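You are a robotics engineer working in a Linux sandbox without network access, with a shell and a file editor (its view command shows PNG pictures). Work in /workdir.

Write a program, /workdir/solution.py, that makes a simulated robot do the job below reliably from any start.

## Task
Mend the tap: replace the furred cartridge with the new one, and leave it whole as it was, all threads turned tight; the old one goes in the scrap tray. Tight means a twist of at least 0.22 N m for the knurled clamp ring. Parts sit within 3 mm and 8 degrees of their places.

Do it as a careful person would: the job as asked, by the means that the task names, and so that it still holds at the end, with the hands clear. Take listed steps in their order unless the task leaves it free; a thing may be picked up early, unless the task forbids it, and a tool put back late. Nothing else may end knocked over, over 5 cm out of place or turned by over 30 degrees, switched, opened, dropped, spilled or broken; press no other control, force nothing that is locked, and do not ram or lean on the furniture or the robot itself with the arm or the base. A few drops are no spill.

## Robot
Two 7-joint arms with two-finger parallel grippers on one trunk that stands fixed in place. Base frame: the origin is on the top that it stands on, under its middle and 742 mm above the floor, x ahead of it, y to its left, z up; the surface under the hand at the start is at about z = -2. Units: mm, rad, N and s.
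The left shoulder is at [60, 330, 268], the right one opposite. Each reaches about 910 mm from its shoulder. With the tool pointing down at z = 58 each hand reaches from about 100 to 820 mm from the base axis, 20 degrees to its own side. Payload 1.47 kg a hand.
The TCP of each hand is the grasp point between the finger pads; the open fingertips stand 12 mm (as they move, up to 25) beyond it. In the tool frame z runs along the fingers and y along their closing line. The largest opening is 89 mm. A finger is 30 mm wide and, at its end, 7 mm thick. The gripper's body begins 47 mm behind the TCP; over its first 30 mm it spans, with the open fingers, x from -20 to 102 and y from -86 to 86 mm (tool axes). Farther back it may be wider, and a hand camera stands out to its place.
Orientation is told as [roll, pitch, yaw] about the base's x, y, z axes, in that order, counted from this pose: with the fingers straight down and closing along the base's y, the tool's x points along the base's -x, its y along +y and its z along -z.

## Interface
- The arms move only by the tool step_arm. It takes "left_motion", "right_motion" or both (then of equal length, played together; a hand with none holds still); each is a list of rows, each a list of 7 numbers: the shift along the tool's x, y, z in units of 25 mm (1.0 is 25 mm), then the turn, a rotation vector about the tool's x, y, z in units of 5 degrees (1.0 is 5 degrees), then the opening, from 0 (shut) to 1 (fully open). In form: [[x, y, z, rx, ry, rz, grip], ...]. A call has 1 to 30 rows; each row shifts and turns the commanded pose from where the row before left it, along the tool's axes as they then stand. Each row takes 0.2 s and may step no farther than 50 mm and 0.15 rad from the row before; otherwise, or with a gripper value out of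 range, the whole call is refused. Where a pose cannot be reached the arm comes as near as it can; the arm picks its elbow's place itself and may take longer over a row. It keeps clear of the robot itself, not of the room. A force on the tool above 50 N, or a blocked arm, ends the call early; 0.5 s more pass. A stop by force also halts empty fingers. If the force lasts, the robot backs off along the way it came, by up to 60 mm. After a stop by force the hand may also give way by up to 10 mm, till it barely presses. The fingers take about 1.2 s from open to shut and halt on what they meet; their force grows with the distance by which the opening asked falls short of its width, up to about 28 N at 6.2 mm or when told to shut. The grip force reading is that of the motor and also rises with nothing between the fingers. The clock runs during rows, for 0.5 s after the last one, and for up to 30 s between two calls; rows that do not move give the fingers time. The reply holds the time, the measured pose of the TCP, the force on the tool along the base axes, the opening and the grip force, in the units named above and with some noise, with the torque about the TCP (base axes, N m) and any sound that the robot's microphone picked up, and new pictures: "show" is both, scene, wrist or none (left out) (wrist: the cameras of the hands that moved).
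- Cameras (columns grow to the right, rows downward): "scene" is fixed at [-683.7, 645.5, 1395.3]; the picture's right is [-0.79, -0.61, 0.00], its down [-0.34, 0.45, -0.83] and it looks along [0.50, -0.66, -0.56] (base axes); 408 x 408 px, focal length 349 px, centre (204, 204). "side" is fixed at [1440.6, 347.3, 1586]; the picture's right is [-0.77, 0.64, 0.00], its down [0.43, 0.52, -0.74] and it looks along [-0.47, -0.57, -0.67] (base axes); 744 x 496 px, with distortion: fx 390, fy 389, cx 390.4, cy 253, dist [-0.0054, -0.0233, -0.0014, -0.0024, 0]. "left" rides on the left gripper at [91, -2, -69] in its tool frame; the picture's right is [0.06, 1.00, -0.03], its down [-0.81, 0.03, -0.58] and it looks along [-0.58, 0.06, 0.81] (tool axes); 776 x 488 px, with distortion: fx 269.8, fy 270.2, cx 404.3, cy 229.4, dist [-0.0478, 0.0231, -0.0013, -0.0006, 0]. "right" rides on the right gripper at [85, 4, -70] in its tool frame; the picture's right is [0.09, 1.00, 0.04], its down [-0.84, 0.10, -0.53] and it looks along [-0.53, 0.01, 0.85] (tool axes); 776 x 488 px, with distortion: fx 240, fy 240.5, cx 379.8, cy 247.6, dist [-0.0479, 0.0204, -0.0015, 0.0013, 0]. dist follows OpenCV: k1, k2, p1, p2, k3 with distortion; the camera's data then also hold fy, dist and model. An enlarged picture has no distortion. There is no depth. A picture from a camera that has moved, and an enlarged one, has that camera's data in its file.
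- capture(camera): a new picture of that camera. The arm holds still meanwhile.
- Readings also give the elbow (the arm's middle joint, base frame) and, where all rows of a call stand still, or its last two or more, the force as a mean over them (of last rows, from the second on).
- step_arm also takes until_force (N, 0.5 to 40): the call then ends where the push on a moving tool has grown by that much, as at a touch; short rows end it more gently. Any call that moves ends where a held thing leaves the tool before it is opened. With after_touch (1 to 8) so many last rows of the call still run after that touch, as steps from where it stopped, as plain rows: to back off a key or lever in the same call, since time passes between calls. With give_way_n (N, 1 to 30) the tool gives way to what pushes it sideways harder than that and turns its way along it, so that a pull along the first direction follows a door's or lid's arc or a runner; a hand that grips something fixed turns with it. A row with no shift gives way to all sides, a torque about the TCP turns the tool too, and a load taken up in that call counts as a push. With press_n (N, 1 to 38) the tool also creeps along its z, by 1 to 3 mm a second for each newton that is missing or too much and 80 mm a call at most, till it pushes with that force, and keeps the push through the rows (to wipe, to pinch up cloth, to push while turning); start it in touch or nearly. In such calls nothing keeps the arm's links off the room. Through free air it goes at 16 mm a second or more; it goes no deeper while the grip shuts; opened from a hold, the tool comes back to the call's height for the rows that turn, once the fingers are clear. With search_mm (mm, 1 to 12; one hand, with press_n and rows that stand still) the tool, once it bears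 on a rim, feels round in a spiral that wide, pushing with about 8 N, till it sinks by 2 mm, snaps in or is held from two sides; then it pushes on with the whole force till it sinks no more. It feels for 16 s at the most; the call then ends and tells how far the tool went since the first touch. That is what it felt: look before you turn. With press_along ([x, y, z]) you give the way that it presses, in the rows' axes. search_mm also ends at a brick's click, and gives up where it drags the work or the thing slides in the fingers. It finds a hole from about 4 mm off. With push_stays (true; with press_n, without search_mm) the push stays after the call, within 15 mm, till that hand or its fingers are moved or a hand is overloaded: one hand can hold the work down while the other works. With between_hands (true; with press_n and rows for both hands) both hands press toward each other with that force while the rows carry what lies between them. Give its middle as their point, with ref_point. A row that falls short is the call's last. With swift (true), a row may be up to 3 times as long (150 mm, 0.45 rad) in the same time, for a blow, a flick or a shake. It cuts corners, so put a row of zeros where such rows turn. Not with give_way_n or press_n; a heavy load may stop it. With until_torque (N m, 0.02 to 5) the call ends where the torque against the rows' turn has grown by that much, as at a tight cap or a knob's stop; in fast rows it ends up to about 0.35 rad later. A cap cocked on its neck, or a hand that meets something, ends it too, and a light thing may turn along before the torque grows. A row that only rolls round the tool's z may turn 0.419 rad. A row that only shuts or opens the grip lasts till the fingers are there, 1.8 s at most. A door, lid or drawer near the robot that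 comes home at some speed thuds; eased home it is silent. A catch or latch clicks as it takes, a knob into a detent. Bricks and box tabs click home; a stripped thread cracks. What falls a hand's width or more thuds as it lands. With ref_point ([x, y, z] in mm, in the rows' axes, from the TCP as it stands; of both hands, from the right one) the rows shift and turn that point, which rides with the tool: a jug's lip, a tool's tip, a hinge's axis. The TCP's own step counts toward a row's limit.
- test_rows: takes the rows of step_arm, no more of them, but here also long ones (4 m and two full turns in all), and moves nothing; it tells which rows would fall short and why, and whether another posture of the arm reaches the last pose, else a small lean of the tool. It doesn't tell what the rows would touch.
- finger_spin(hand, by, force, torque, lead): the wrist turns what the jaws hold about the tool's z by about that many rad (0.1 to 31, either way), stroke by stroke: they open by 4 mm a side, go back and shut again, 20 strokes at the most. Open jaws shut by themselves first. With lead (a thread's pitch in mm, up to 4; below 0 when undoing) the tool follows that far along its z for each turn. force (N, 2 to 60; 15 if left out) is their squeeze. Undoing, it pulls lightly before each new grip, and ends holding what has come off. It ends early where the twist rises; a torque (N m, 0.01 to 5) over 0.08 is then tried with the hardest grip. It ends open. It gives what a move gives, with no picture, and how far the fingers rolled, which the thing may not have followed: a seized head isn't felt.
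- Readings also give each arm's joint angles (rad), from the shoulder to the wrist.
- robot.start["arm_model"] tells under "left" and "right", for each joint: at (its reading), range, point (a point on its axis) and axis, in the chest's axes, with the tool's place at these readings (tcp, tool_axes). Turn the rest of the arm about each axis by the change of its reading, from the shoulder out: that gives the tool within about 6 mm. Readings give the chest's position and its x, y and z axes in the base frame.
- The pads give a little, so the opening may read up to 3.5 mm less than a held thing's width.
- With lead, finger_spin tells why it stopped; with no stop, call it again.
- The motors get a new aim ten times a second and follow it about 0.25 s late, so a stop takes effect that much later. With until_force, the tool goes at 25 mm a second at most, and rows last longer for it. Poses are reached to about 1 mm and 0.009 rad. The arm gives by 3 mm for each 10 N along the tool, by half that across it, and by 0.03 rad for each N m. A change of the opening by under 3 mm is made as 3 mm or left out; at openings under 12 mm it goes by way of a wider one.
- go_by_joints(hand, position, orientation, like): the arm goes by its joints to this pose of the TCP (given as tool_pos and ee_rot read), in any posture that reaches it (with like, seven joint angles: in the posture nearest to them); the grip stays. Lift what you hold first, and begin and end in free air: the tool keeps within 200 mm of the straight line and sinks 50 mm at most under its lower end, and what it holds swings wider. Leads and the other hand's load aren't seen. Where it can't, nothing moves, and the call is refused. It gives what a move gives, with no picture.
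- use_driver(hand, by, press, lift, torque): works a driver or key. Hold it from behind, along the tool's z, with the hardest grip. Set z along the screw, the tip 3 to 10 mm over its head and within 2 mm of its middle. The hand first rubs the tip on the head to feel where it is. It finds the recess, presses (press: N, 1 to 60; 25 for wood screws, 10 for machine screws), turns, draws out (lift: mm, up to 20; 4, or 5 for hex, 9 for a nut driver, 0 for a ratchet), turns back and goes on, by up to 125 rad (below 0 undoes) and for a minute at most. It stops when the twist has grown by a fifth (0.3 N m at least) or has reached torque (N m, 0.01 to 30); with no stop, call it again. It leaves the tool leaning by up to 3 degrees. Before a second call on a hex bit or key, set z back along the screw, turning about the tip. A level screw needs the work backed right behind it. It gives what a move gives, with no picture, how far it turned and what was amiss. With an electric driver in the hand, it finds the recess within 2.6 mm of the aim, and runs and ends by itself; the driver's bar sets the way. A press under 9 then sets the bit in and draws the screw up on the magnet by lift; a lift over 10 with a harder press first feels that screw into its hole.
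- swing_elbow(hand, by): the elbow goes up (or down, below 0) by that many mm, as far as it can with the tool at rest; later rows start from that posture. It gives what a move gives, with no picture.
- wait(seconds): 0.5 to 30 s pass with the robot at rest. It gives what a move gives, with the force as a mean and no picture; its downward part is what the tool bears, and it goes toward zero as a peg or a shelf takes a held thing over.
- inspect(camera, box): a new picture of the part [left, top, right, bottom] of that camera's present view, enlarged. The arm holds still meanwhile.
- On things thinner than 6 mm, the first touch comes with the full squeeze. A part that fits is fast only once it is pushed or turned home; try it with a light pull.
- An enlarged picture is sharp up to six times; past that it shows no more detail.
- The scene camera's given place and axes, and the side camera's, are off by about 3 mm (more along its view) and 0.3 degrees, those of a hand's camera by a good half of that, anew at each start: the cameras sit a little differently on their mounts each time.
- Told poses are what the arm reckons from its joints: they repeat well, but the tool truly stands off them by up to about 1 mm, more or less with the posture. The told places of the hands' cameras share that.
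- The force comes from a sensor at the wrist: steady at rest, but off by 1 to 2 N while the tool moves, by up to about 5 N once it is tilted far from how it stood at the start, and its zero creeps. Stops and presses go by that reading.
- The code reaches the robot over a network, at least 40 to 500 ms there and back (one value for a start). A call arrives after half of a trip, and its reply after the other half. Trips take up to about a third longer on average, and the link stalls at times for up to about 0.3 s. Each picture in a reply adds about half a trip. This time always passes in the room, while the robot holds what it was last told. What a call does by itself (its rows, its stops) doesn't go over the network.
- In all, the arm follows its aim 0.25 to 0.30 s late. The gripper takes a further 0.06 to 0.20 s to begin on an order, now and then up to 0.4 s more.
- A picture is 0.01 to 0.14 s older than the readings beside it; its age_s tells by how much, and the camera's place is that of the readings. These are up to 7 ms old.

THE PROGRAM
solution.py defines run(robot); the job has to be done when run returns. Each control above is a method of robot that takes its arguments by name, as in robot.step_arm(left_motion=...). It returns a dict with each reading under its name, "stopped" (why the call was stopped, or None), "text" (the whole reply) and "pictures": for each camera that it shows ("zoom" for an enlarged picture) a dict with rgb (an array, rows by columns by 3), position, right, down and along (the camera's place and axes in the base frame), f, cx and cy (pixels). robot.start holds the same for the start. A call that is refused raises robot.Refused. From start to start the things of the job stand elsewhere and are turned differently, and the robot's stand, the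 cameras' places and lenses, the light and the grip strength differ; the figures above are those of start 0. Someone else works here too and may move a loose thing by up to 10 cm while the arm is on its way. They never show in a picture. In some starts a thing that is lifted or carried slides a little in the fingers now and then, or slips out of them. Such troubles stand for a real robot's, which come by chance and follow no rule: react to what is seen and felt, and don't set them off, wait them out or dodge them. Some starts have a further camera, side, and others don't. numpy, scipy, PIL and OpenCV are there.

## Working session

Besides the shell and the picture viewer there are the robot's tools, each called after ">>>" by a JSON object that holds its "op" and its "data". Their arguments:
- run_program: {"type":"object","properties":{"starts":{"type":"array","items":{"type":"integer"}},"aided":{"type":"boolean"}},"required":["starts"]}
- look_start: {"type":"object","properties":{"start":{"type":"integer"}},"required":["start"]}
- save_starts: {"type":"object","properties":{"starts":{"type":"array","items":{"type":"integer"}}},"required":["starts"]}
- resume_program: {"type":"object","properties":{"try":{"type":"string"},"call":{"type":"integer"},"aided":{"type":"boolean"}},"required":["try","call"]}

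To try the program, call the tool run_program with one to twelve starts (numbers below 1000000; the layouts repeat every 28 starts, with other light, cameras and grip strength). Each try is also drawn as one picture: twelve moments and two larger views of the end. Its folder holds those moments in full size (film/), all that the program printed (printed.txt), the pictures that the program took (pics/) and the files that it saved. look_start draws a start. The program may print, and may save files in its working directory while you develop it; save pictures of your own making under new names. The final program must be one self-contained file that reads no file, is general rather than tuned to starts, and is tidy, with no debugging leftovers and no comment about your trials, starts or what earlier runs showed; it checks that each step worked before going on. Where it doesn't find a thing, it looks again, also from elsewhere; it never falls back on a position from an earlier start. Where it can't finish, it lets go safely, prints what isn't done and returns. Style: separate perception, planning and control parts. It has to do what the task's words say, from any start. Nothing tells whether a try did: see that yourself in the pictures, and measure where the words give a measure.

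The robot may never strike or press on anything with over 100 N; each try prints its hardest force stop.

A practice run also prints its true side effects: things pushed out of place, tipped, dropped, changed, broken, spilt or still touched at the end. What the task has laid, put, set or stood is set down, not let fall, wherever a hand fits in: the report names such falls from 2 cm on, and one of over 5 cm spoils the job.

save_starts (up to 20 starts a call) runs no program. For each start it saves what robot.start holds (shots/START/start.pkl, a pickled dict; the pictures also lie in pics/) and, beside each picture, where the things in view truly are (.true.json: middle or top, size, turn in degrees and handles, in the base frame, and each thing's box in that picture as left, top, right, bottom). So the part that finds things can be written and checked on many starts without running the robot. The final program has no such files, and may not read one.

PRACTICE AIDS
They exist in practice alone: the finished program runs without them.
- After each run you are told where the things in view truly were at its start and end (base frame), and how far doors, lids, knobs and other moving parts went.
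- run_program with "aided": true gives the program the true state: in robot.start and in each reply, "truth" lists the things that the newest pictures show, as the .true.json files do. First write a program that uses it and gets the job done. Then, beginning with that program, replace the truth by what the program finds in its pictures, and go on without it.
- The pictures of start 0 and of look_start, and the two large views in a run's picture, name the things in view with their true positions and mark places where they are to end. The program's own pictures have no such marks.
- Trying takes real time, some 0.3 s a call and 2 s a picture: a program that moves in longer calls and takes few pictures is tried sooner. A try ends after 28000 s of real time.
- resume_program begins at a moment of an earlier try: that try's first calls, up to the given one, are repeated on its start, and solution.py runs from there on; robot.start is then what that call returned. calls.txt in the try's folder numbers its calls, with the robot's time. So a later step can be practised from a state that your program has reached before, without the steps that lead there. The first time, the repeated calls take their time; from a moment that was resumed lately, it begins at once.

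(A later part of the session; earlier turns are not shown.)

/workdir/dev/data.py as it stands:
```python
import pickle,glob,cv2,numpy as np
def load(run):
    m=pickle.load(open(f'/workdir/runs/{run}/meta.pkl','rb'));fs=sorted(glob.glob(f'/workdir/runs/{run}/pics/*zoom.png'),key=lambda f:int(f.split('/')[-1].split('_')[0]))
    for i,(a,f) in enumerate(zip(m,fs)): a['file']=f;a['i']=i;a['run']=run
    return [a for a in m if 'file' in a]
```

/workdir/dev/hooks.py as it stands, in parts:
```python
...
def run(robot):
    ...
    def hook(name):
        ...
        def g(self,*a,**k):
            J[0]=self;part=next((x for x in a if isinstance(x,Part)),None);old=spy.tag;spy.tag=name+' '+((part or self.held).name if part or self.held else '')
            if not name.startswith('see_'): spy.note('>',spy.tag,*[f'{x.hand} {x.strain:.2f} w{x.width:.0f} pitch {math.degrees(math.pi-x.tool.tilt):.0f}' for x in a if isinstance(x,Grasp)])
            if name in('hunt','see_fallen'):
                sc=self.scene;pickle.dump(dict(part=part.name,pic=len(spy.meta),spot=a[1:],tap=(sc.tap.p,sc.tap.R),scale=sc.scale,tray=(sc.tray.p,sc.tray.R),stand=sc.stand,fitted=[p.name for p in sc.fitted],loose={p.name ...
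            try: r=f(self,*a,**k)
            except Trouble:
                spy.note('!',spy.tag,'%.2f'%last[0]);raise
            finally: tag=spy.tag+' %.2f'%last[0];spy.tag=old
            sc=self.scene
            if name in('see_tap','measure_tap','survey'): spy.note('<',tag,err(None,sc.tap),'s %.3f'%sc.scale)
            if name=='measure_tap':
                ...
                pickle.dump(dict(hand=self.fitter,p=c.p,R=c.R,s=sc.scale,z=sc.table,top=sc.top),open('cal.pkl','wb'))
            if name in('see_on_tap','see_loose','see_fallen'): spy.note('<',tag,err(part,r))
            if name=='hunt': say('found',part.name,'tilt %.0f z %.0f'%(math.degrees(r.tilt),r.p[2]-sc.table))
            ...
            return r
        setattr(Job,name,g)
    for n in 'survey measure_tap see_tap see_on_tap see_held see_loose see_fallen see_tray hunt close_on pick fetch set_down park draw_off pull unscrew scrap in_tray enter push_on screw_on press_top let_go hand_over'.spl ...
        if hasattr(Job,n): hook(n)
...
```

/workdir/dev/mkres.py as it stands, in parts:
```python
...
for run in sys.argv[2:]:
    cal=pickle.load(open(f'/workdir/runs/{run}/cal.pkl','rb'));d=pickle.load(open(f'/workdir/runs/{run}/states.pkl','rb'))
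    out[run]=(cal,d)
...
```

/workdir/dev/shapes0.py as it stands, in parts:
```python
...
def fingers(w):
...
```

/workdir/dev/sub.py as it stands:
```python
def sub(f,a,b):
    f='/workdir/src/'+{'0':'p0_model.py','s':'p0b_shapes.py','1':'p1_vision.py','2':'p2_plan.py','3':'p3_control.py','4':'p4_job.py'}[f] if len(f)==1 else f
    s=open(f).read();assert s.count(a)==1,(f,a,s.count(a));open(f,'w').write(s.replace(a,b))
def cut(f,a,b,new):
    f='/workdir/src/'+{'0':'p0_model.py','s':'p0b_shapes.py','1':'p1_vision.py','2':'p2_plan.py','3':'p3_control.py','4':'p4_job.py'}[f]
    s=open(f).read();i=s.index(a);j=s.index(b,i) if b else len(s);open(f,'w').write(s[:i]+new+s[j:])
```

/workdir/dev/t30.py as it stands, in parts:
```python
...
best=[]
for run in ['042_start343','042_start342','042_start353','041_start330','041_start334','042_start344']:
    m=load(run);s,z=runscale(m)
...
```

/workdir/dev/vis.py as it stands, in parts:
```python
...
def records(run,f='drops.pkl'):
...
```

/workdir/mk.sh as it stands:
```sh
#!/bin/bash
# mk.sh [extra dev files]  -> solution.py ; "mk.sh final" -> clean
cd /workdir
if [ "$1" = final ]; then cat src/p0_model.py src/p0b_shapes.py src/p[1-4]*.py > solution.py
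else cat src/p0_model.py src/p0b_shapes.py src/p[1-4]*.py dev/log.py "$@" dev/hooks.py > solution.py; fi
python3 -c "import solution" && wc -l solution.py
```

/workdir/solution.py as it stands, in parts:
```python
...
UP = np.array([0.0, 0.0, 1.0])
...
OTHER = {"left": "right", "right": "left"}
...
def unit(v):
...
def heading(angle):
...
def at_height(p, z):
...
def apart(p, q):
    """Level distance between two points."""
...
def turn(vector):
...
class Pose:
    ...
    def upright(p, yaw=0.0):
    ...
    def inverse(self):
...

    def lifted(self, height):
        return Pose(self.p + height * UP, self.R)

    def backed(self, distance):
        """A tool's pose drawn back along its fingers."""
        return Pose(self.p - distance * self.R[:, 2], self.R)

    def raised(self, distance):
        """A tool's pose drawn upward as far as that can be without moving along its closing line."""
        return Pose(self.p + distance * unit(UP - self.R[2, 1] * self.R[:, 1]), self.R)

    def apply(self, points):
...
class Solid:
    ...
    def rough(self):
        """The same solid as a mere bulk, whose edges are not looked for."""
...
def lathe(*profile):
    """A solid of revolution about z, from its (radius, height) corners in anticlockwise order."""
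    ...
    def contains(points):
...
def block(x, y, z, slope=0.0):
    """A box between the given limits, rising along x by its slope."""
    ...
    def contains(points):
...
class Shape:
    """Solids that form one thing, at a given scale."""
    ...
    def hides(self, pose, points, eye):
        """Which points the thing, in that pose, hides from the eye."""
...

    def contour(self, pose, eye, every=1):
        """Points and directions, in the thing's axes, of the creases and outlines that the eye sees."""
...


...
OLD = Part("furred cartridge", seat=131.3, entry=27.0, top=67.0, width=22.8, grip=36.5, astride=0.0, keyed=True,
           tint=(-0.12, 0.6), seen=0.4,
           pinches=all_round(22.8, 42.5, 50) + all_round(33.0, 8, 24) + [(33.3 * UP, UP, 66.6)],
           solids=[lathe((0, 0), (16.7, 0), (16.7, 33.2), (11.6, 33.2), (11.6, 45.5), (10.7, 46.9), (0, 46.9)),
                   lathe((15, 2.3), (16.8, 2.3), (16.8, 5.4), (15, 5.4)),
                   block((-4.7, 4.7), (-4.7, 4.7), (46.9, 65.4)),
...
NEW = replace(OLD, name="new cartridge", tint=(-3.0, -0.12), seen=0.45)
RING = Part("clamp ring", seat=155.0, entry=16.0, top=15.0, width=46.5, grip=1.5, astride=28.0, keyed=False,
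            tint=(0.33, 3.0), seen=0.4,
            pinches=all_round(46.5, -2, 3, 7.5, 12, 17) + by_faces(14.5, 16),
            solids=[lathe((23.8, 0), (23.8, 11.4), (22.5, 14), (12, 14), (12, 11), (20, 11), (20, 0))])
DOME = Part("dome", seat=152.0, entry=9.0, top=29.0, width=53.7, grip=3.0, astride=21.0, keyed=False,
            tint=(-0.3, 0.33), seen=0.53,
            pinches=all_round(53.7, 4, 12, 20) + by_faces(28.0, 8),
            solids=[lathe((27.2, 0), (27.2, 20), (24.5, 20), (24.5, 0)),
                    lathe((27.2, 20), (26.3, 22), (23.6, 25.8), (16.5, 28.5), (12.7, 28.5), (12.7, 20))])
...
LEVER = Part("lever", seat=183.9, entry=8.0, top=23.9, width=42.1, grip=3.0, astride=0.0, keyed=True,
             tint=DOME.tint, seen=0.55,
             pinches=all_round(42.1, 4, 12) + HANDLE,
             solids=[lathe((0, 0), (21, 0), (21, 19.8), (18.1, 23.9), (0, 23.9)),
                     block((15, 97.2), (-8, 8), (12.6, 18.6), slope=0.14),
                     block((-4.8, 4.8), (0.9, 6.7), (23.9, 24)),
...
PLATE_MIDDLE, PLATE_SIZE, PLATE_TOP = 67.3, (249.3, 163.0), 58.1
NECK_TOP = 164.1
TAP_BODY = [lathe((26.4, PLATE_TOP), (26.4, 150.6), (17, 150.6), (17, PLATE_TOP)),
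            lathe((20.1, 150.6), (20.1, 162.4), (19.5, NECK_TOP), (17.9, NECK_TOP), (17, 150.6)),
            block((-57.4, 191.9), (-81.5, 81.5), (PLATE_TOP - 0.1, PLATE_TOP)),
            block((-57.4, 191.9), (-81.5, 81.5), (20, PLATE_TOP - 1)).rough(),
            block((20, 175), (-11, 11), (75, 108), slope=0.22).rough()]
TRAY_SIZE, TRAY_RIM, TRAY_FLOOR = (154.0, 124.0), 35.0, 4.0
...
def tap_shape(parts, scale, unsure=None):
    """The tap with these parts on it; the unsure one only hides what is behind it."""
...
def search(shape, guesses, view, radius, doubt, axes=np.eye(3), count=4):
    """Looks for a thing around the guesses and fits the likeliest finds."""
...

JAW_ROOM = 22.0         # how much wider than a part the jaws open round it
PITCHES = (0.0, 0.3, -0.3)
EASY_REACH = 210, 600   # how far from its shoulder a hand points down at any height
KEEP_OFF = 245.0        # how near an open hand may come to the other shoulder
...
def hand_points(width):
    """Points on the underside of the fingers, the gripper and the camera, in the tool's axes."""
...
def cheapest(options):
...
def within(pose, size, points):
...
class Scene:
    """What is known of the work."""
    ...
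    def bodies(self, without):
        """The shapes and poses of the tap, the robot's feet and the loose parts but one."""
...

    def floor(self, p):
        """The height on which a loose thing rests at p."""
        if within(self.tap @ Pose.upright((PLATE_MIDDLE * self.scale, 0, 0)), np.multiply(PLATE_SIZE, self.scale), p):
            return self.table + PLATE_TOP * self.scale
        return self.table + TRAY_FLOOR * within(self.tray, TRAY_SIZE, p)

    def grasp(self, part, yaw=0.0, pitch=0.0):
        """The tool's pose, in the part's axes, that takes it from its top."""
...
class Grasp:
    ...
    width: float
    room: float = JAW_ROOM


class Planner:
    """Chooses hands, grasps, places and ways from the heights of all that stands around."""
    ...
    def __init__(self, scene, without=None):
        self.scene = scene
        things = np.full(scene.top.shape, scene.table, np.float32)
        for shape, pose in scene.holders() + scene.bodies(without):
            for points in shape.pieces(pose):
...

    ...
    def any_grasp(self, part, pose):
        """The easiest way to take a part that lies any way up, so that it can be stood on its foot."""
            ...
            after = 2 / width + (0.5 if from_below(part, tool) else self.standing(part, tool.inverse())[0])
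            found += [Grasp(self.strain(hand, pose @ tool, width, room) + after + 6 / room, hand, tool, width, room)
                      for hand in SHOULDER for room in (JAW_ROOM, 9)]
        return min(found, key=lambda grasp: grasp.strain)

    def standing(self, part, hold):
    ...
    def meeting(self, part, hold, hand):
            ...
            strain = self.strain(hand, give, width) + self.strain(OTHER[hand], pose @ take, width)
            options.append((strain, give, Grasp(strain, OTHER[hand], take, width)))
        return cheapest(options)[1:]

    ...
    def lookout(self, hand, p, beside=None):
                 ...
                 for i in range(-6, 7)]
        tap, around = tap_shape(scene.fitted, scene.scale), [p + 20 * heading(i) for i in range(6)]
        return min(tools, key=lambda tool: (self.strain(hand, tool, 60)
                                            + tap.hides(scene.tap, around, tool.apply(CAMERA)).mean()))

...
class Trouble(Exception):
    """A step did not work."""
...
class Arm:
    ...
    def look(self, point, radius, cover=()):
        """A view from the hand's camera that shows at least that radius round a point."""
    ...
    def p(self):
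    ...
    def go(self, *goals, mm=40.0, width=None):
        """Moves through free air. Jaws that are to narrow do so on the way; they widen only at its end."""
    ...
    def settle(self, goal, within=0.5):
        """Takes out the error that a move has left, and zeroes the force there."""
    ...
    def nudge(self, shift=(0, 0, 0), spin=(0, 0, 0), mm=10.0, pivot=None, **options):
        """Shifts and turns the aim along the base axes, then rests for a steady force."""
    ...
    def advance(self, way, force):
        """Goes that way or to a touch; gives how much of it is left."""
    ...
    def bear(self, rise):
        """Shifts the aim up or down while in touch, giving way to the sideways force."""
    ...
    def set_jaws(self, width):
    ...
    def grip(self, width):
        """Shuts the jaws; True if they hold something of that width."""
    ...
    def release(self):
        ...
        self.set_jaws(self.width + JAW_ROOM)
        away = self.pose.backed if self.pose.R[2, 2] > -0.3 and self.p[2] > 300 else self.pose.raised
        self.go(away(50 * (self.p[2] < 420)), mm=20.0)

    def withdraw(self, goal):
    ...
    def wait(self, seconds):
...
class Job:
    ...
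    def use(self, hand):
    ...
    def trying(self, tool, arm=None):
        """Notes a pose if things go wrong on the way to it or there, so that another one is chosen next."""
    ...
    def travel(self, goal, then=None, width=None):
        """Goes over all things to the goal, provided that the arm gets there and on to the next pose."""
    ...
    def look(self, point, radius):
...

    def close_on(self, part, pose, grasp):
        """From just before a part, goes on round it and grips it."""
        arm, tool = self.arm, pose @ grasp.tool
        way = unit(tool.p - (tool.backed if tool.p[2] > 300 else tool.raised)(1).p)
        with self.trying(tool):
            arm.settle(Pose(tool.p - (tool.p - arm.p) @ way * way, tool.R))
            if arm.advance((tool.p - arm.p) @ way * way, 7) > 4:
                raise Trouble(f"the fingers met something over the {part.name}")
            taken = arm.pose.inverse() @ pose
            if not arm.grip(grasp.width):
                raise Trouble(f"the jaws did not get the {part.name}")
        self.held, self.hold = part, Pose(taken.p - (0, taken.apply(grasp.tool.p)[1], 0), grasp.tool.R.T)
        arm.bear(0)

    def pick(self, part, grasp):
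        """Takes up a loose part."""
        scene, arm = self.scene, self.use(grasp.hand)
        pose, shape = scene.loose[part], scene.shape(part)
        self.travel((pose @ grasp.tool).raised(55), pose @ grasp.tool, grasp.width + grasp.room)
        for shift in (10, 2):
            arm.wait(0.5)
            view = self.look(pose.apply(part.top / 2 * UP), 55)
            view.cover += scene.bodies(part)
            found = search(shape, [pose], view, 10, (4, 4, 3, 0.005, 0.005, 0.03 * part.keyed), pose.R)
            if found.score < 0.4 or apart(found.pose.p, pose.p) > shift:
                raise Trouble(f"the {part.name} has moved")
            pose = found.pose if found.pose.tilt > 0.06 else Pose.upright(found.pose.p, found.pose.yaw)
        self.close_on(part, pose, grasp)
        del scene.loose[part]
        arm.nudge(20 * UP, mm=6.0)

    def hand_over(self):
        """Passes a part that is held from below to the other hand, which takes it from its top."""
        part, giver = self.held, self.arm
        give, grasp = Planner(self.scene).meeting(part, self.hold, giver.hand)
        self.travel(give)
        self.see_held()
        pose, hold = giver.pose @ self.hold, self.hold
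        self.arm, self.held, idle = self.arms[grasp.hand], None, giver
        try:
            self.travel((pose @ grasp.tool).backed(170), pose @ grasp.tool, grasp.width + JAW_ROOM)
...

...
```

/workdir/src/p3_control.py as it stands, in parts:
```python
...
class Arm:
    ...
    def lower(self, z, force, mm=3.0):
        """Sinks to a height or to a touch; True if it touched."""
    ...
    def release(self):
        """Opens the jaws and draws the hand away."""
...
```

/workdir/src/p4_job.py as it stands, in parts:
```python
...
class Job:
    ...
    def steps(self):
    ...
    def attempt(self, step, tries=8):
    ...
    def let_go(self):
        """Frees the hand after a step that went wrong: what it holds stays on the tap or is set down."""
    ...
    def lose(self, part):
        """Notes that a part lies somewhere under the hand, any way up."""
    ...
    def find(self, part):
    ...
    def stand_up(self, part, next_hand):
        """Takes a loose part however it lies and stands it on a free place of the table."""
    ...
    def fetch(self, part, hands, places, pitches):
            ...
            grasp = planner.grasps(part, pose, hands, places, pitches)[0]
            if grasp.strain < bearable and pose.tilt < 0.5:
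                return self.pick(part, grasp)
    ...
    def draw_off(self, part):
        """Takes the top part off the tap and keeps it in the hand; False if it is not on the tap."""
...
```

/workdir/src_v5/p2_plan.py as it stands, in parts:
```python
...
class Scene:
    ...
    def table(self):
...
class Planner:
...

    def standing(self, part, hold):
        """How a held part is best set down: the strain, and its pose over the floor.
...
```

View /workdir/m.png

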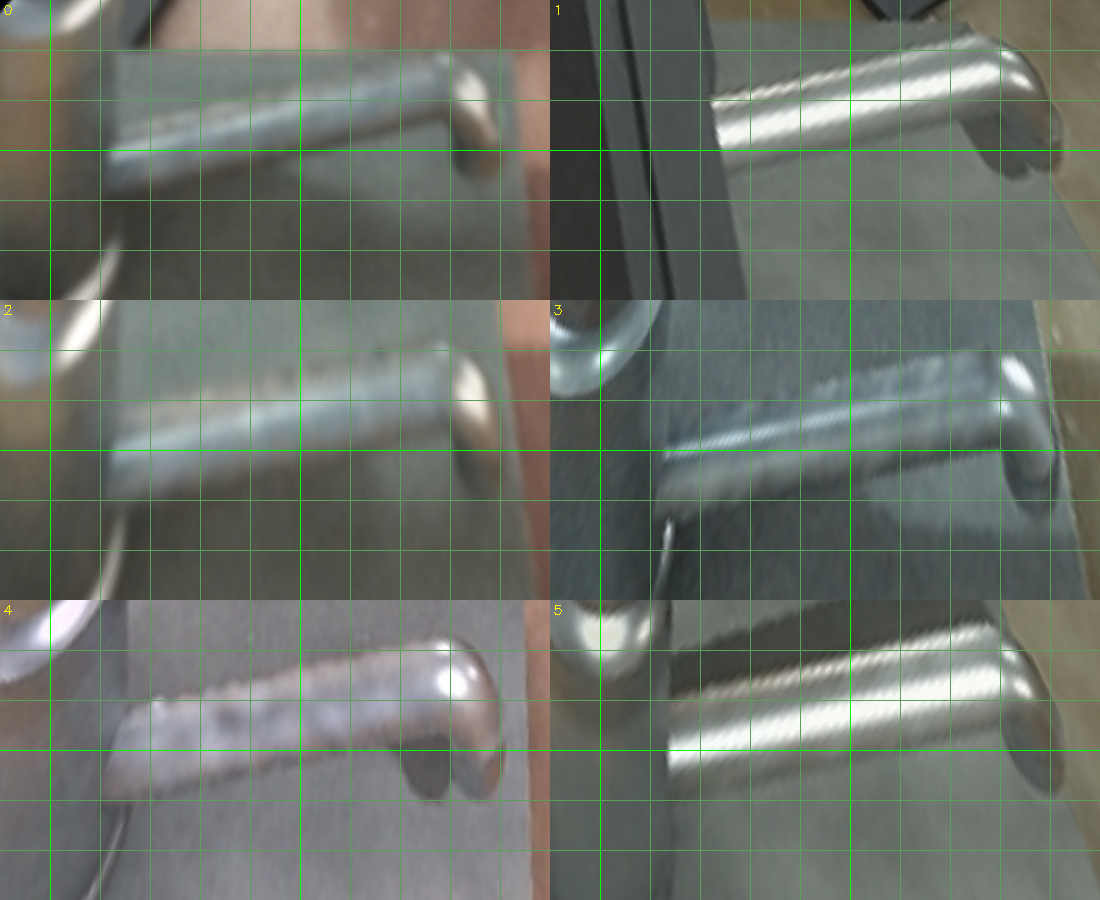

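```bash
cd /workdir && rm -rf src_v5 && cp -r src src_v5 && cp solution.py dev/final_043.py && python3 - <<'E'
import sys; sys.path.insert(0,'dev')
from sub import sub,cut
sub('s','''TAP_BODY = [lathe(''','''SPOUT = [block((20, 165), (-11, 11), (80, 104), slope=0.2).rough(), block((159, 183), (-11, 11), (96, 132)).rough()]
TAP_BODY = [lathe(''')
sub('s','''(20, PLATE_TOP - 1)).rough(),
            block((20, 175), (-11, 11), (75, 108), slope=0.22).rough()]''','''(20, PLATE_TOP - 1)).rough(),
            *SPOUT]''')
sub('s','''    def contour(self, pose, eye, every=1):''','''    def bars(self, pose, points, way):
        """The share of the points that would meet the thing, in that pose, if they went that way."""
        return self.hides(pose, points, 1e5 * way).mean()

    def contour(self, pose, eye, every=1):''')
sub('0','''    def lifted(self, height):
        return Pose(self.p + height * UP, self.R)

    def backed(self, distance):
        """A tool's pose drawn back along its fingers."""
        return Pose(self.p - distance * self.R[:, 2], self.R)

    def raised(self, distance):
        """A tool's pose drawn upward as far as that can be without moving along its closing line."""
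        return Pose(self.p + distance * unit(UP - self.R[2, 1] * self.R[:, 1]), self.R)
''','''    def shifted(self, way):
        return Pose(self.p + way, self.R)

    def lifted(self, height):
        return self.shifted(height * UP)

    def backed(self, distance):
        """A tool's pose drawn back along its fingers."""
        return self.shifted(-distance * self.R[:, 2])

    def along_pads(self, way):
        """The direction nearest to that way in which a tool does not move along its closing line."""
        return unit(way - way @ self.R[:, 1] * self.R[:, 1])
''')
sub('3','''        away = self.pose.backed if self.pose.R[2, 2] > -0.3 and self.p[2] > 300 else self.pose.raised
        self.go(away(50 * (self.p[2] < 420)), mm=20.0)
''','''        tool = self.pose
        way = -tool.R[:, 2] if tool.R[2, 2] > -0.3 and tool.p[2] > 300 else tool.along_pads(UP)
        self.go(tool.shifted(50 * way * (tool.p[2] < 420)), mm=20.0)
''')
sub('2','''    room: float = JAW_ROOM

''','''    room: float = JAW_ROOM
    way_out: np.ndarray = field(default_factory=UP.copy)    # the hand comes from there and leaves that way

''')
sub('2','''            found += [Grasp(self.strain(hand, pose @ tool, width, room) + after + 6 / room, hand, tool, width, room)
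                      for hand in SHOULDER for room in (JAW_ROOM, 9)]
        return min(found, key=lambda grasp: grasp.strain)
''','''            for hand, room in itertools.product(SHOULDER, (JAW_ROOM, 9)):
                strain, way = self.way_out(hand, pose @ tool, width, room, pose.apply(points[::4]))
                found.append(Grasp(strain + after + 6 / room, hand, tool, width, room, way))
        return min(found, key=lambda grasp: grasp.strain)

    def way_out(self, hand, tool, width, room, load):
        """The strain and the direction with which a hand takes a load away: upward, or level from under the spout."""
        scene, up = self.scene, tool.along_pads(UP)
        options = [(self.strain(hand, tool, width, room), up)]
        if not scene.over_plate(load).any():
            return options[0]
        aside = tool.along_pads(unit(at_height(-tool.R[:, 2], 0)) + 0.1 * UP)
        own = tool.lifted(-2).apply(hand_points(round(min(width + room + 4, 89))))
        if aside[2] > 0.05 and not self.tap.bars(scene.tap, own, aside):
            options.append((0.4 + self.strain(hand, tool.shifted(RUN_UP * aside), width, room), aside))
        return cheapest((strain + min(40 * self.spout.bars(scene.tap, load, way), 2)
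                         + min(40 * self.spout.bars(scene.tap, load + RUN_UP * way, UP), 2), way)
                        for strain, way in options)
''')
sub('2','''JAW_ROOM = 22.0         # how much wider than a part the jaws open round it
''','''JAW_ROOM = 22.0         # how much wider than a part the jaws open round it
RUN_UP = 55.0           # from how far off the hand goes straight to a loose part
''')
sub('2','''        self.scene = scene
        things =''','''        self.scene = scene
        self.tap, self.spout = tap_shape(scene.fitted, scene.scale), Shape(SPOUT, scene.scale)
        things =''')
sub('2','''    def floor(self, p):
        """The height on which a loose thing rests at p."""
        if within(self.tap @ Pose.upright((PLATE_MIDDLE * self.scale, 0, 0)), np.multiply(PLATE_SIZE, self.scale), p):
''','''    def over_plate(self, points):
        plate = self.tap @ Pose.upright((PLATE_MIDDLE * self.scale, 0, 0))
        return within(plate, np.multiply(PLATE_SIZE, self.scale), points)

    def floor(self, p):
        """The height on which a loose thing rests at p."""
        if self.over_plate(p):
''')
sub('2','''        tap, around = tap_shape(scene.fitted, scene.scale), [p + 20 * heading(i) for i in range(6)]
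        return min(tools, key=lambda tool: (self.strain(hand, tool, 60)
                                            + tap.hides(''','''        around = [p + 20 * heading(i) for i in range(6)]
        return min(tools, key=lambda tool: (self.strain(hand, tool, 60)
                                            + self.tap.hides(''')
cut('4','    def close_on(self','    def hand_over(self','''    def close_on(self, part, pose, grasp):
        """From just before a part, goes on round it and grips it; or comes back if that fails."""
        arm, tool, width = self.arm, pose @ grasp.tool, self.arm.width
        before = tool.shifted((arm.p - tool.p) @ grasp.way_out * grasp.way_out)
        with self.trying(tool):
            arm.settle(before)
            there = arm.advance((tool.p - arm.p) @ grasp.way_out * grasp.way_out, 7) < 4
            taken = arm.pose.inverse() @ pose
            if not (there and arm.grip(grasp.width)):
                arm.set_jaws(width)
                arm.go(before, mm=10.0)
                raise Trouble(f"the jaws did not {'get' if there else 'reach'} the {part.name}")
        self.held, self.hold = part, Pose(taken.p - (0, taken.apply(grasp.tool.p)[1], 0), grasp.tool.R.T)
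        arm.bear(0)

    def see_close(self, part, pose):
        """The pose of a loose part just before the hand, provided that it lies still where it was seen."""
        shape = self.scene.shape(part)
        for shift in (10, 2):
            self.arm.wait(0.5)
            view = self.look(pose.apply(part.top / 2 * UP), 55)
            view.cover += self.scene.bodies(part)
            found = search(shape, [pose], view, 10, (4, 4, 3, 0.005, 0.005, 0.03 * part.keyed), pose.R)
            if found.score < 0.4 or apart(found.pose.p, pose.p) > shift:
                raise Trouble(f"the {part.name} is not seen where it was")
            pose = found.pose if found.pose.tilt > 0.06 else Pose.upright(found.pose.p, found.pose.yaw)
        return pose

    def pick(self, part, grasp):
        """Takes up a loose part."""
        arm, pose = self.use(grasp.hand), self.scene.loose[part]
        tool = pose @ grasp.tool
        self.travel(tool.shifted(RUN_UP * grasp.way_out), tool, grasp.width + grasp.room)
        with self.trying(tool):
            pose = self.see_close(part, pose)
        self.close_on(part, pose, grasp)
        del self.scene.loose[part]
        arm.nudge(min(20 / grasp.way_out[2], RUN_UP) * grasp.way_out, mm=6.0)

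''')
sub('2','''Grasp(strain, OTHER[hand], take, width)))''','''Grasp(strain, OTHER[hand], take, width, way_out=facing @ UP)))''')
E
grep -n "raised" src/*.py; cat > dev/t31.py <<'E'
import sys,time,importlib.util
from vis import *
spec=importlib.util.spec_from_file_location('old','/workdir/dev/final_043.py');O=importlib.util.module_from_spec(spec);sys.modules['old']=O;spec.loader.exec_module(O)
rng=np.random.default_rng(int(sys.argv[1]))
runs=['042_start343','041_start329','042_start345','042_start352','041_start327','041_start332']
def rest(part):
    k=rng.random()
    if part in(OLD,NEW): R=turn((0,math.pi/2,0))@turn(rng.uniform(-3.9,0.8)*UP) if k<0.85 else np.eye(3)
    elif part is LEVER: R=np.eye(3) if k<.4 else turn((math.pi,0,0))@turn((0,0.09,0)) if k<.7 else turn((0,0.13,0))@turn((math.pi/2*rng.choice((1,-1)),0,0))
    else: R=np.eye(3) if k<.45 else turn((math.pi,0,0)) if k<.9 else turn((0,math.pi/2,0))
    return turn(rng.uniform(0,6.3)*UP)@R
for part in (OLD,RING,DOME,LEVER):
    res=[]
    while len(res)<int(sys.argv[2]):
        d,sc,_,_=next(records(rng.choice(runs),'states.pkl'));sc.loose={};sc.fitted=[OLD,RING,DOME,LEVER][:[OLD,RING,DOME,LEVER].index(part)];s=sc.scale
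        R=rest(part);pts=sc.shape(part).points@R.T;c=np.array([rng.uniform(-45,150),rng.uniform(-70,70),0])*s
        loc=Pose(at_height(c-pts.mean(0),PLATE_TOP*s-pts[:,2].min()),R)
        if tap_shape([],s).contains(loc.lifted(.5).apply(sc.shape(part).points)).any() or np.hypot(*c[:2])<30: continue
        pose=sc.tap@loc;t=time.time()
        g=Planner(sc,part).any_grasp(part,pose);t=time.time()-t
        op={p.name:p for p in(O.OLD,O.RING,O.DOME,O.LEVER)}
        osc=O.Scene(sc.top,O.Pose(sc.tap.p,sc.tap.R),s,O.Pose(sc.tray.p,sc.tray.R),sc.stand,[op[p.name] for p in sc.fitted],{})
        P=O.Planner(osc);og=P.any_grasp(op[part.name],O.Pose(pose.p,pose.R))
        os_=P.strain(og.hand,O.Pose(pose.p,pose.R)@og.tool,og.width,og.room)+min(40*Shape(SPOUT,s).bars(sc.tap,pose.apply(sc.shape(part).points[::12]),UP),2)
        ns=Planner(sc,part).way_out(g.hand,pose@g.tool,g.width,g.room,pose.apply(sc.shape(part).points[::12]))[0]
        res.append((os_,ns))
        if os_>1.9 or ns>1.9 or g.way_out[2]<.5: print(part.name[:5],(c[:2]/s).round(),'ax',R[:,2].round(1),'old %.1f new %.1f (%.1f) w%.0f+%d lean %.0f up %.2f t%.0f'%(os_,ns,g.strain,g.width,g.room,180-math.degrees((pose@g.tool).tilt),g.way_out[2],t),flush=True)
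    print('==',part.name,(np.array(res)>1.9).mean(0))
E
cd dev && time python3 t31.py 1 20
```

```text
furre [140. -26.] ax [0. 0. 1.] old 4.7 new 0.5 (1.2) w35+9 lean 11 up 0.10 t3
furre [ 62. -66.] ax [-0.8  0.5  0. ] old 1.9 new 0.6 (2.4) w33+22 lean 23 up 0.92 t1
furre [96.  6.] ax [ 1.  -0.2  0. ] old 6.8 new 1.1 (2.9) w71+22 lean 61 up 0.10 t2
furre [ 56. -54.] ax [ 1.  -0.2  0. ] old 5.5 new 1.7 (3.5) w34+22 lean 22 up 0.93 t1
furre [121.  13.] ax [-0.6 -0.8  0. ] old 6.0 new 7.4 (9.2) w67+22 lean 4 up 1.00 t1
furre [126.  -4.] ax [ 0.7 -0.8  0. ] old 7.8 new 1.2 (2.6) w24+9 lean 27 up 0.27 t1
furre [95. 47.] ax [-0.6 -0.8  0. ] old 0.9 new 0.7 (2.6) w34+22 lean 12 up 0.13 t1
furre [143. -49.] ax [ 0.4 -0.9  0. ] old 4.2 new 1.0 (2.8) w33+22 lean 16 up 0.96 t2
furre [ 70. -67.] ax [-0.9  0.5  0. ] old 5.1 new 1.8 (3.6) w34+22 lean 28 up 0.89 t2
furre [128.  22.] ax [0. 0. 1.] old 6.7 new 5.4 (5.7) w35+22 lean 11 up 0.10 t3
furre [ 90. -45.] ax [-0.4  0.9  0. ] old 0.7 new 0.5 (2.4) w33+22 lean 15 up 0.26 t2
furre [ 61. -43.] ax [-0.6  0.8  0. ] old 3.8 new 1.6 (3.5) w33+22 lean 21 up 0.50 t1
furre [109.  36.] ax [ 0.2 -1.   0. ] old 2.2 new 0.5 (2.4) w33+22 lean 13 up 0.18 t1
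furre [108. -29.] ax [-1. -0.  0.] old 3.2 new 0.5 (2.3) w71+22 lean 8 up 0.10 t1
furre [143. -14.] ax [0.6 0.8 0. ] old 3.2 new 0.9 (2.7) w71+22 lean 42 up 0.10 t2
furre [145.  18.] ax [-0.8  0.6  0. ] old 7.7 new 0.7 (2.5) w68+22 lean 14 up 0.10 t1
== furred cartridge [0.7 0.1]
clamp [103. -20.] ax [0. 0. 1.] old 7.2 new 0.6 (0.9) w47+22 lean 22 up 0.10 t5
clamp [103. -66.] ax [ 0.  0. -1.] old 4.6 new 4.3 (5.1) w48+22 lean 12 up 1.00 t5
clamp [ 48. -52.] ax [0. 0. 1.] old 0.7 new 0.4 (0.7) w47+22 lean 0 up 0.24 t5
clamp [109.  15.] ax [ 0.  0. -1.] old 6.0 new 7.3 (8.1) w49+22 lean 0 up 1.00 t5
clamp [ 72. -30.] ax [-0.  0. -1.] old 7.3 new 9.2 (10.0) w48+22 lean 12 up 1.00 t5
clamp [143.   6.] ax [0. 0. 1.] old 3.2 new 1.2 (1.5) w49+22 lean 11 up 0.10 t5
clamp [138. -67.] ax [-0. -0. -1.] old 4.8 new 4.4 (5.2) w48+22 lean 12 up 1.00 t5
clamp [-41. -59.] ax [0. 0. 1.] old 1.3 new 0.6 (0.9) w47+22 lean 23 up 0.10 t6
clamp [-33. -57.] ax [0. 0. 1.] old 5.2 new 5.2 (5.5) w50+22 lean 11 up 1.00 t5
== clamp ring [0.35 0.25]
dome [133.  24.] ax [-0. -0. -1.] old 7.1 new 0.9 (1.7) w57+22 lean 11 up 0.10 t4
dome [62.  8.] ax [0. 0. 1.] old 6.0 new 6.6 (6.9) w57+22 lean 0 up 1.00 t4
dome [33. 63.] ax [ 0.  0. -1.] old 4.4 new 4.3 (5.1) w57+22 lean 11 up 1.00 t4
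dome [-35. -40.] ax [ 0. -0. -1.] old 0.6 new 0.5 (1.3) w57+22 lean 11 up 0.10 t4
dome [112. -33.] ax [0. 0. 1.] old 3.0 new 0.4 (0.7) w57+22 lean 0 up 0.10 t4
dome [ 77. -42.] ax [ 0. -0. -1.] old 4.7 new 4.7 (5.5) w55+22 lean 11 up 1.00 t4
dome [135.  23.] ax [-0. -0. -1.] old 7.0 new 0.4 (1.2) w54+22 lean 0 up 0.10 t4
dome [143.  27.] ax [0. 0. 1.] old 7.2 new 0.7 (1.0) w57+22 lean 11 up 0.10 t4
dome [ 80. -16.] ax [0. 0. 1.] old 5.6 new 3.3 (3.6) w54+22 lean 0 up 0.10 t4
dome [ 94. -40.] ax [ 0.  0. -1.] old 0.8 new 0.5 (1.3) w57+22 lean 0 up 0.27 t4
== dome [0.4 0.2]
lever [36. 29.] ax [-0.1  0.  -1. ] old 5.7 new 5.7 (7.6) w18+22 lean 18 up 1.00 t2
lever [125. -42.] ax [-0.1 -0.  -1. ] old 4.3 new 1.7 (2.5) w43+22 lean 5 up 1.00 t2
lever [ 64. -11.] ax [0. 0. 1.] old 2.1 new 0.5 (0.9) w18+22 lean 11 up 0.10 t1
lever [96. 43.] ax [-1.   0.2  0. ] old 7.3 new 6.1 (8.0) w45+22 lean 34 up 0.99 t1
lever [-41. -30.] ax [-0.   0.1 -1. ] old 0.9 new 0.5 (1.3) w45+22 lean 12 up 0.15 t2
lever [47. 52.] ax [-0.1  0.  -1. ] old 0.3 new 0.5 (1.3) w42+22 lean 12 up 0.15 t2
lever [-37.  46.] ax [0. 1. 0.] old 3.6 new 0.9 (1.5) w42+22 lean 56 up 0.33 t1
lever [87. 31.] ax [ 1.  -0.2  0. ] old 2.0 new 2.0 (3.5) w9+22 lean 8 up 1.00 t1
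lever [115. -28.] ax [-0.9  0.4  0. ] old 3.0 new 2.5 (4.0) w9+22 lean 8 up 0.10 t1
lever [-27.  47.] ax [0. 0. 1.] old 0.6 new 0.5 (0.9) w18+22 lean 0 up 0.11 t1
lever [27. 51.] ax [0. 0. 1.] old 3.6 new 1.0 (2.0) w18+9 lean 56 up 0.10 t1
lever [137.  13.] ax [0.5 0.9 0. ] old 2.8 new 4.5 (6.0) w9+22 lean 8 up 0.10 t1
lever [58. -8.] ax [0. 0. 1.] old 6.3 new 8.3 (8.6) w45+22 lean 11 up 1.00 t1
lever [ 52. -56.] ax [-1.   0.2  0. ] old 2.1 new 1.5 (3.3) w45+22 lean 37 up 0.19 t1
lever [ 48. -28.] ax [-0.  1.  0.] old 5.1 new 0.6 (2.5) w45+22 lean 24 up 0.14 t1
== lever [0.6 0.3]
real	5m6.653s
user	5m6.292s
sys	0m0.440s
```

```bash
cd /workdir && python3 - <<'E'
import sys; sys.path.insert(0,'dev')
from sub import sub,cut
cut('2','            for hand, room in itertools.product(SHOULDER, (JAW_ROOM, 9)):','    def standing(self','''            for room in (JAW_ROOM, 9):
                for cost, before, way in self.ways_out(pose @ tool, width + room, pose.apply(points[::4])):
                    found += [Grasp(self.strain(hand, before, width, room) + cost + after + 6 / room,
                                    hand, tool, width, room, way) for hand in SHOULDER]
        return min(found, key=lambda grasp: grasp.strain)

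    def ways_out(self, tool, opening, load):
        """How a hand can take a load away: upward, or on the tap's plate also level, from under the spout.

        Gives for each way its cost, the pose that has to be free from above, and its direction.
        """
        tap, up = self.scene.tap, tool.along_pads(UP)
        ways = [(0.0, tool, up)]
        if not self.scene.over_plate(load).any():
            return ways
        aside = tool.along_pads(unit(at_height(-tool.R[:, 2], 0)) + 0.1 * UP)
        own = tool.lifted(-2).apply(hand_points(round(min(opening, 89))))
        own = np.concatenate([own + 4 * heading(2.1 * i) for i in range(3)])
        ways += [(cost, tool.shifted(RUN_UP * way), way) for cost, way in ((0.5, up), (0.7, aside))
                 if way[2] > 0.05 and not self.tap.bars(tap, own, way)]
        snags = [self.spout.bars(tap, load, way) + self.spout.bars(tap, load + RUN_UP * way, UP) for *_, way in ways]
        return [(cost + min(40 * snag, 2), before, way) for (cost, before, way), snag in zip(ways, snags)]

''')
sub('dev/t31.py','ns=Planner(sc,part).way_out(g.hand,pose@g.tool,g.width,g.room,pose.apply(sc.shape(part).points[::12]))[0]','P=Planner(sc,part);ns=min(c+P.strain(g.hand,b,g.width,g.room) for c,b,w in P.ways_out(pose@g.tool,g.width+g.room,pose.apply(sc.shape(part).points[::12])))')
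sub('4','''            if grasp.strain < bearable and pose.tilt < 0.5:''','''            if grasp.strain < bearable and pose.tilt < 0.5 and not self.scene.over_plate(pose.p):''')
E
cat > dev/x5.py <<'E'

def dev_run(robot):
    """Development only: lets each part fall on the plate, then has it stood on the table."""
    rng=np.random.default_rng(int(robot.start['pictures']['left']['f']*1000))
    job=Job(robot)
    for name,step in job.steps()[:2]: job.attempt(step)
    for part in (LEVER,DOME,RING,OLD):
        sc=job.scene;s=sc.scale
        try:
            def fall():
                if part in sc.fitted and job.draw_off(part):
                    arm=job.arm;x,y=rng.uniform(35,140),rng.uniform(20,45)*rng.choice((1,-1))
                    if part is LEVER: x-=35;y*=1.2
                    q=sc.tap.apply((x*s,y*s,0));arm.go(Pose(at_height(q,arm.p[2]),arm.pose.R),mm=15.)
                    arm.lower(sc.table+(PLATE_TOP+12+part.grip)*s+22,2.5);arm.nudge(4*UP)
                    job.lose(part);job.release();print('LET FALL',part.name,round(x),round(y))
            job.attempt(fall)
            def back():
                for _ in range(4):
                    pose=job.find(part)
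                    if not sc.over_plate(pose.apply(part.top/2*UP)): return
                    print('  at',(sc.tap.inverse().apply(pose.apply(part.top/2*UP))/s).round())
                    job.stand_up(part,job.fitter)
            job.attempt(back)
        except Trouble as t:
            print('FAILED',part.name,t);job.let_go()
    job.arm.rest()
E
sed -i "s/pitch {math.degrees(math.pi-x.tool.tilt):.0f}'/pitch {math.degrees(math.pi-x.tool.tilt):.0f} room {x.room} way {x.way_out.round(2)}'/; s/'survey measure_tap /'see_close survey measure_tap /; s/if name in('see_on_tap','see_loose','see_fallen')/if name in('see_close','see_on_tap','see_loose','see_fallen')/" dev/hooks.py; ./mk.sh dev/x5.py; awk 'length>120' src/*.py
```

```text
2076 solution.py
```

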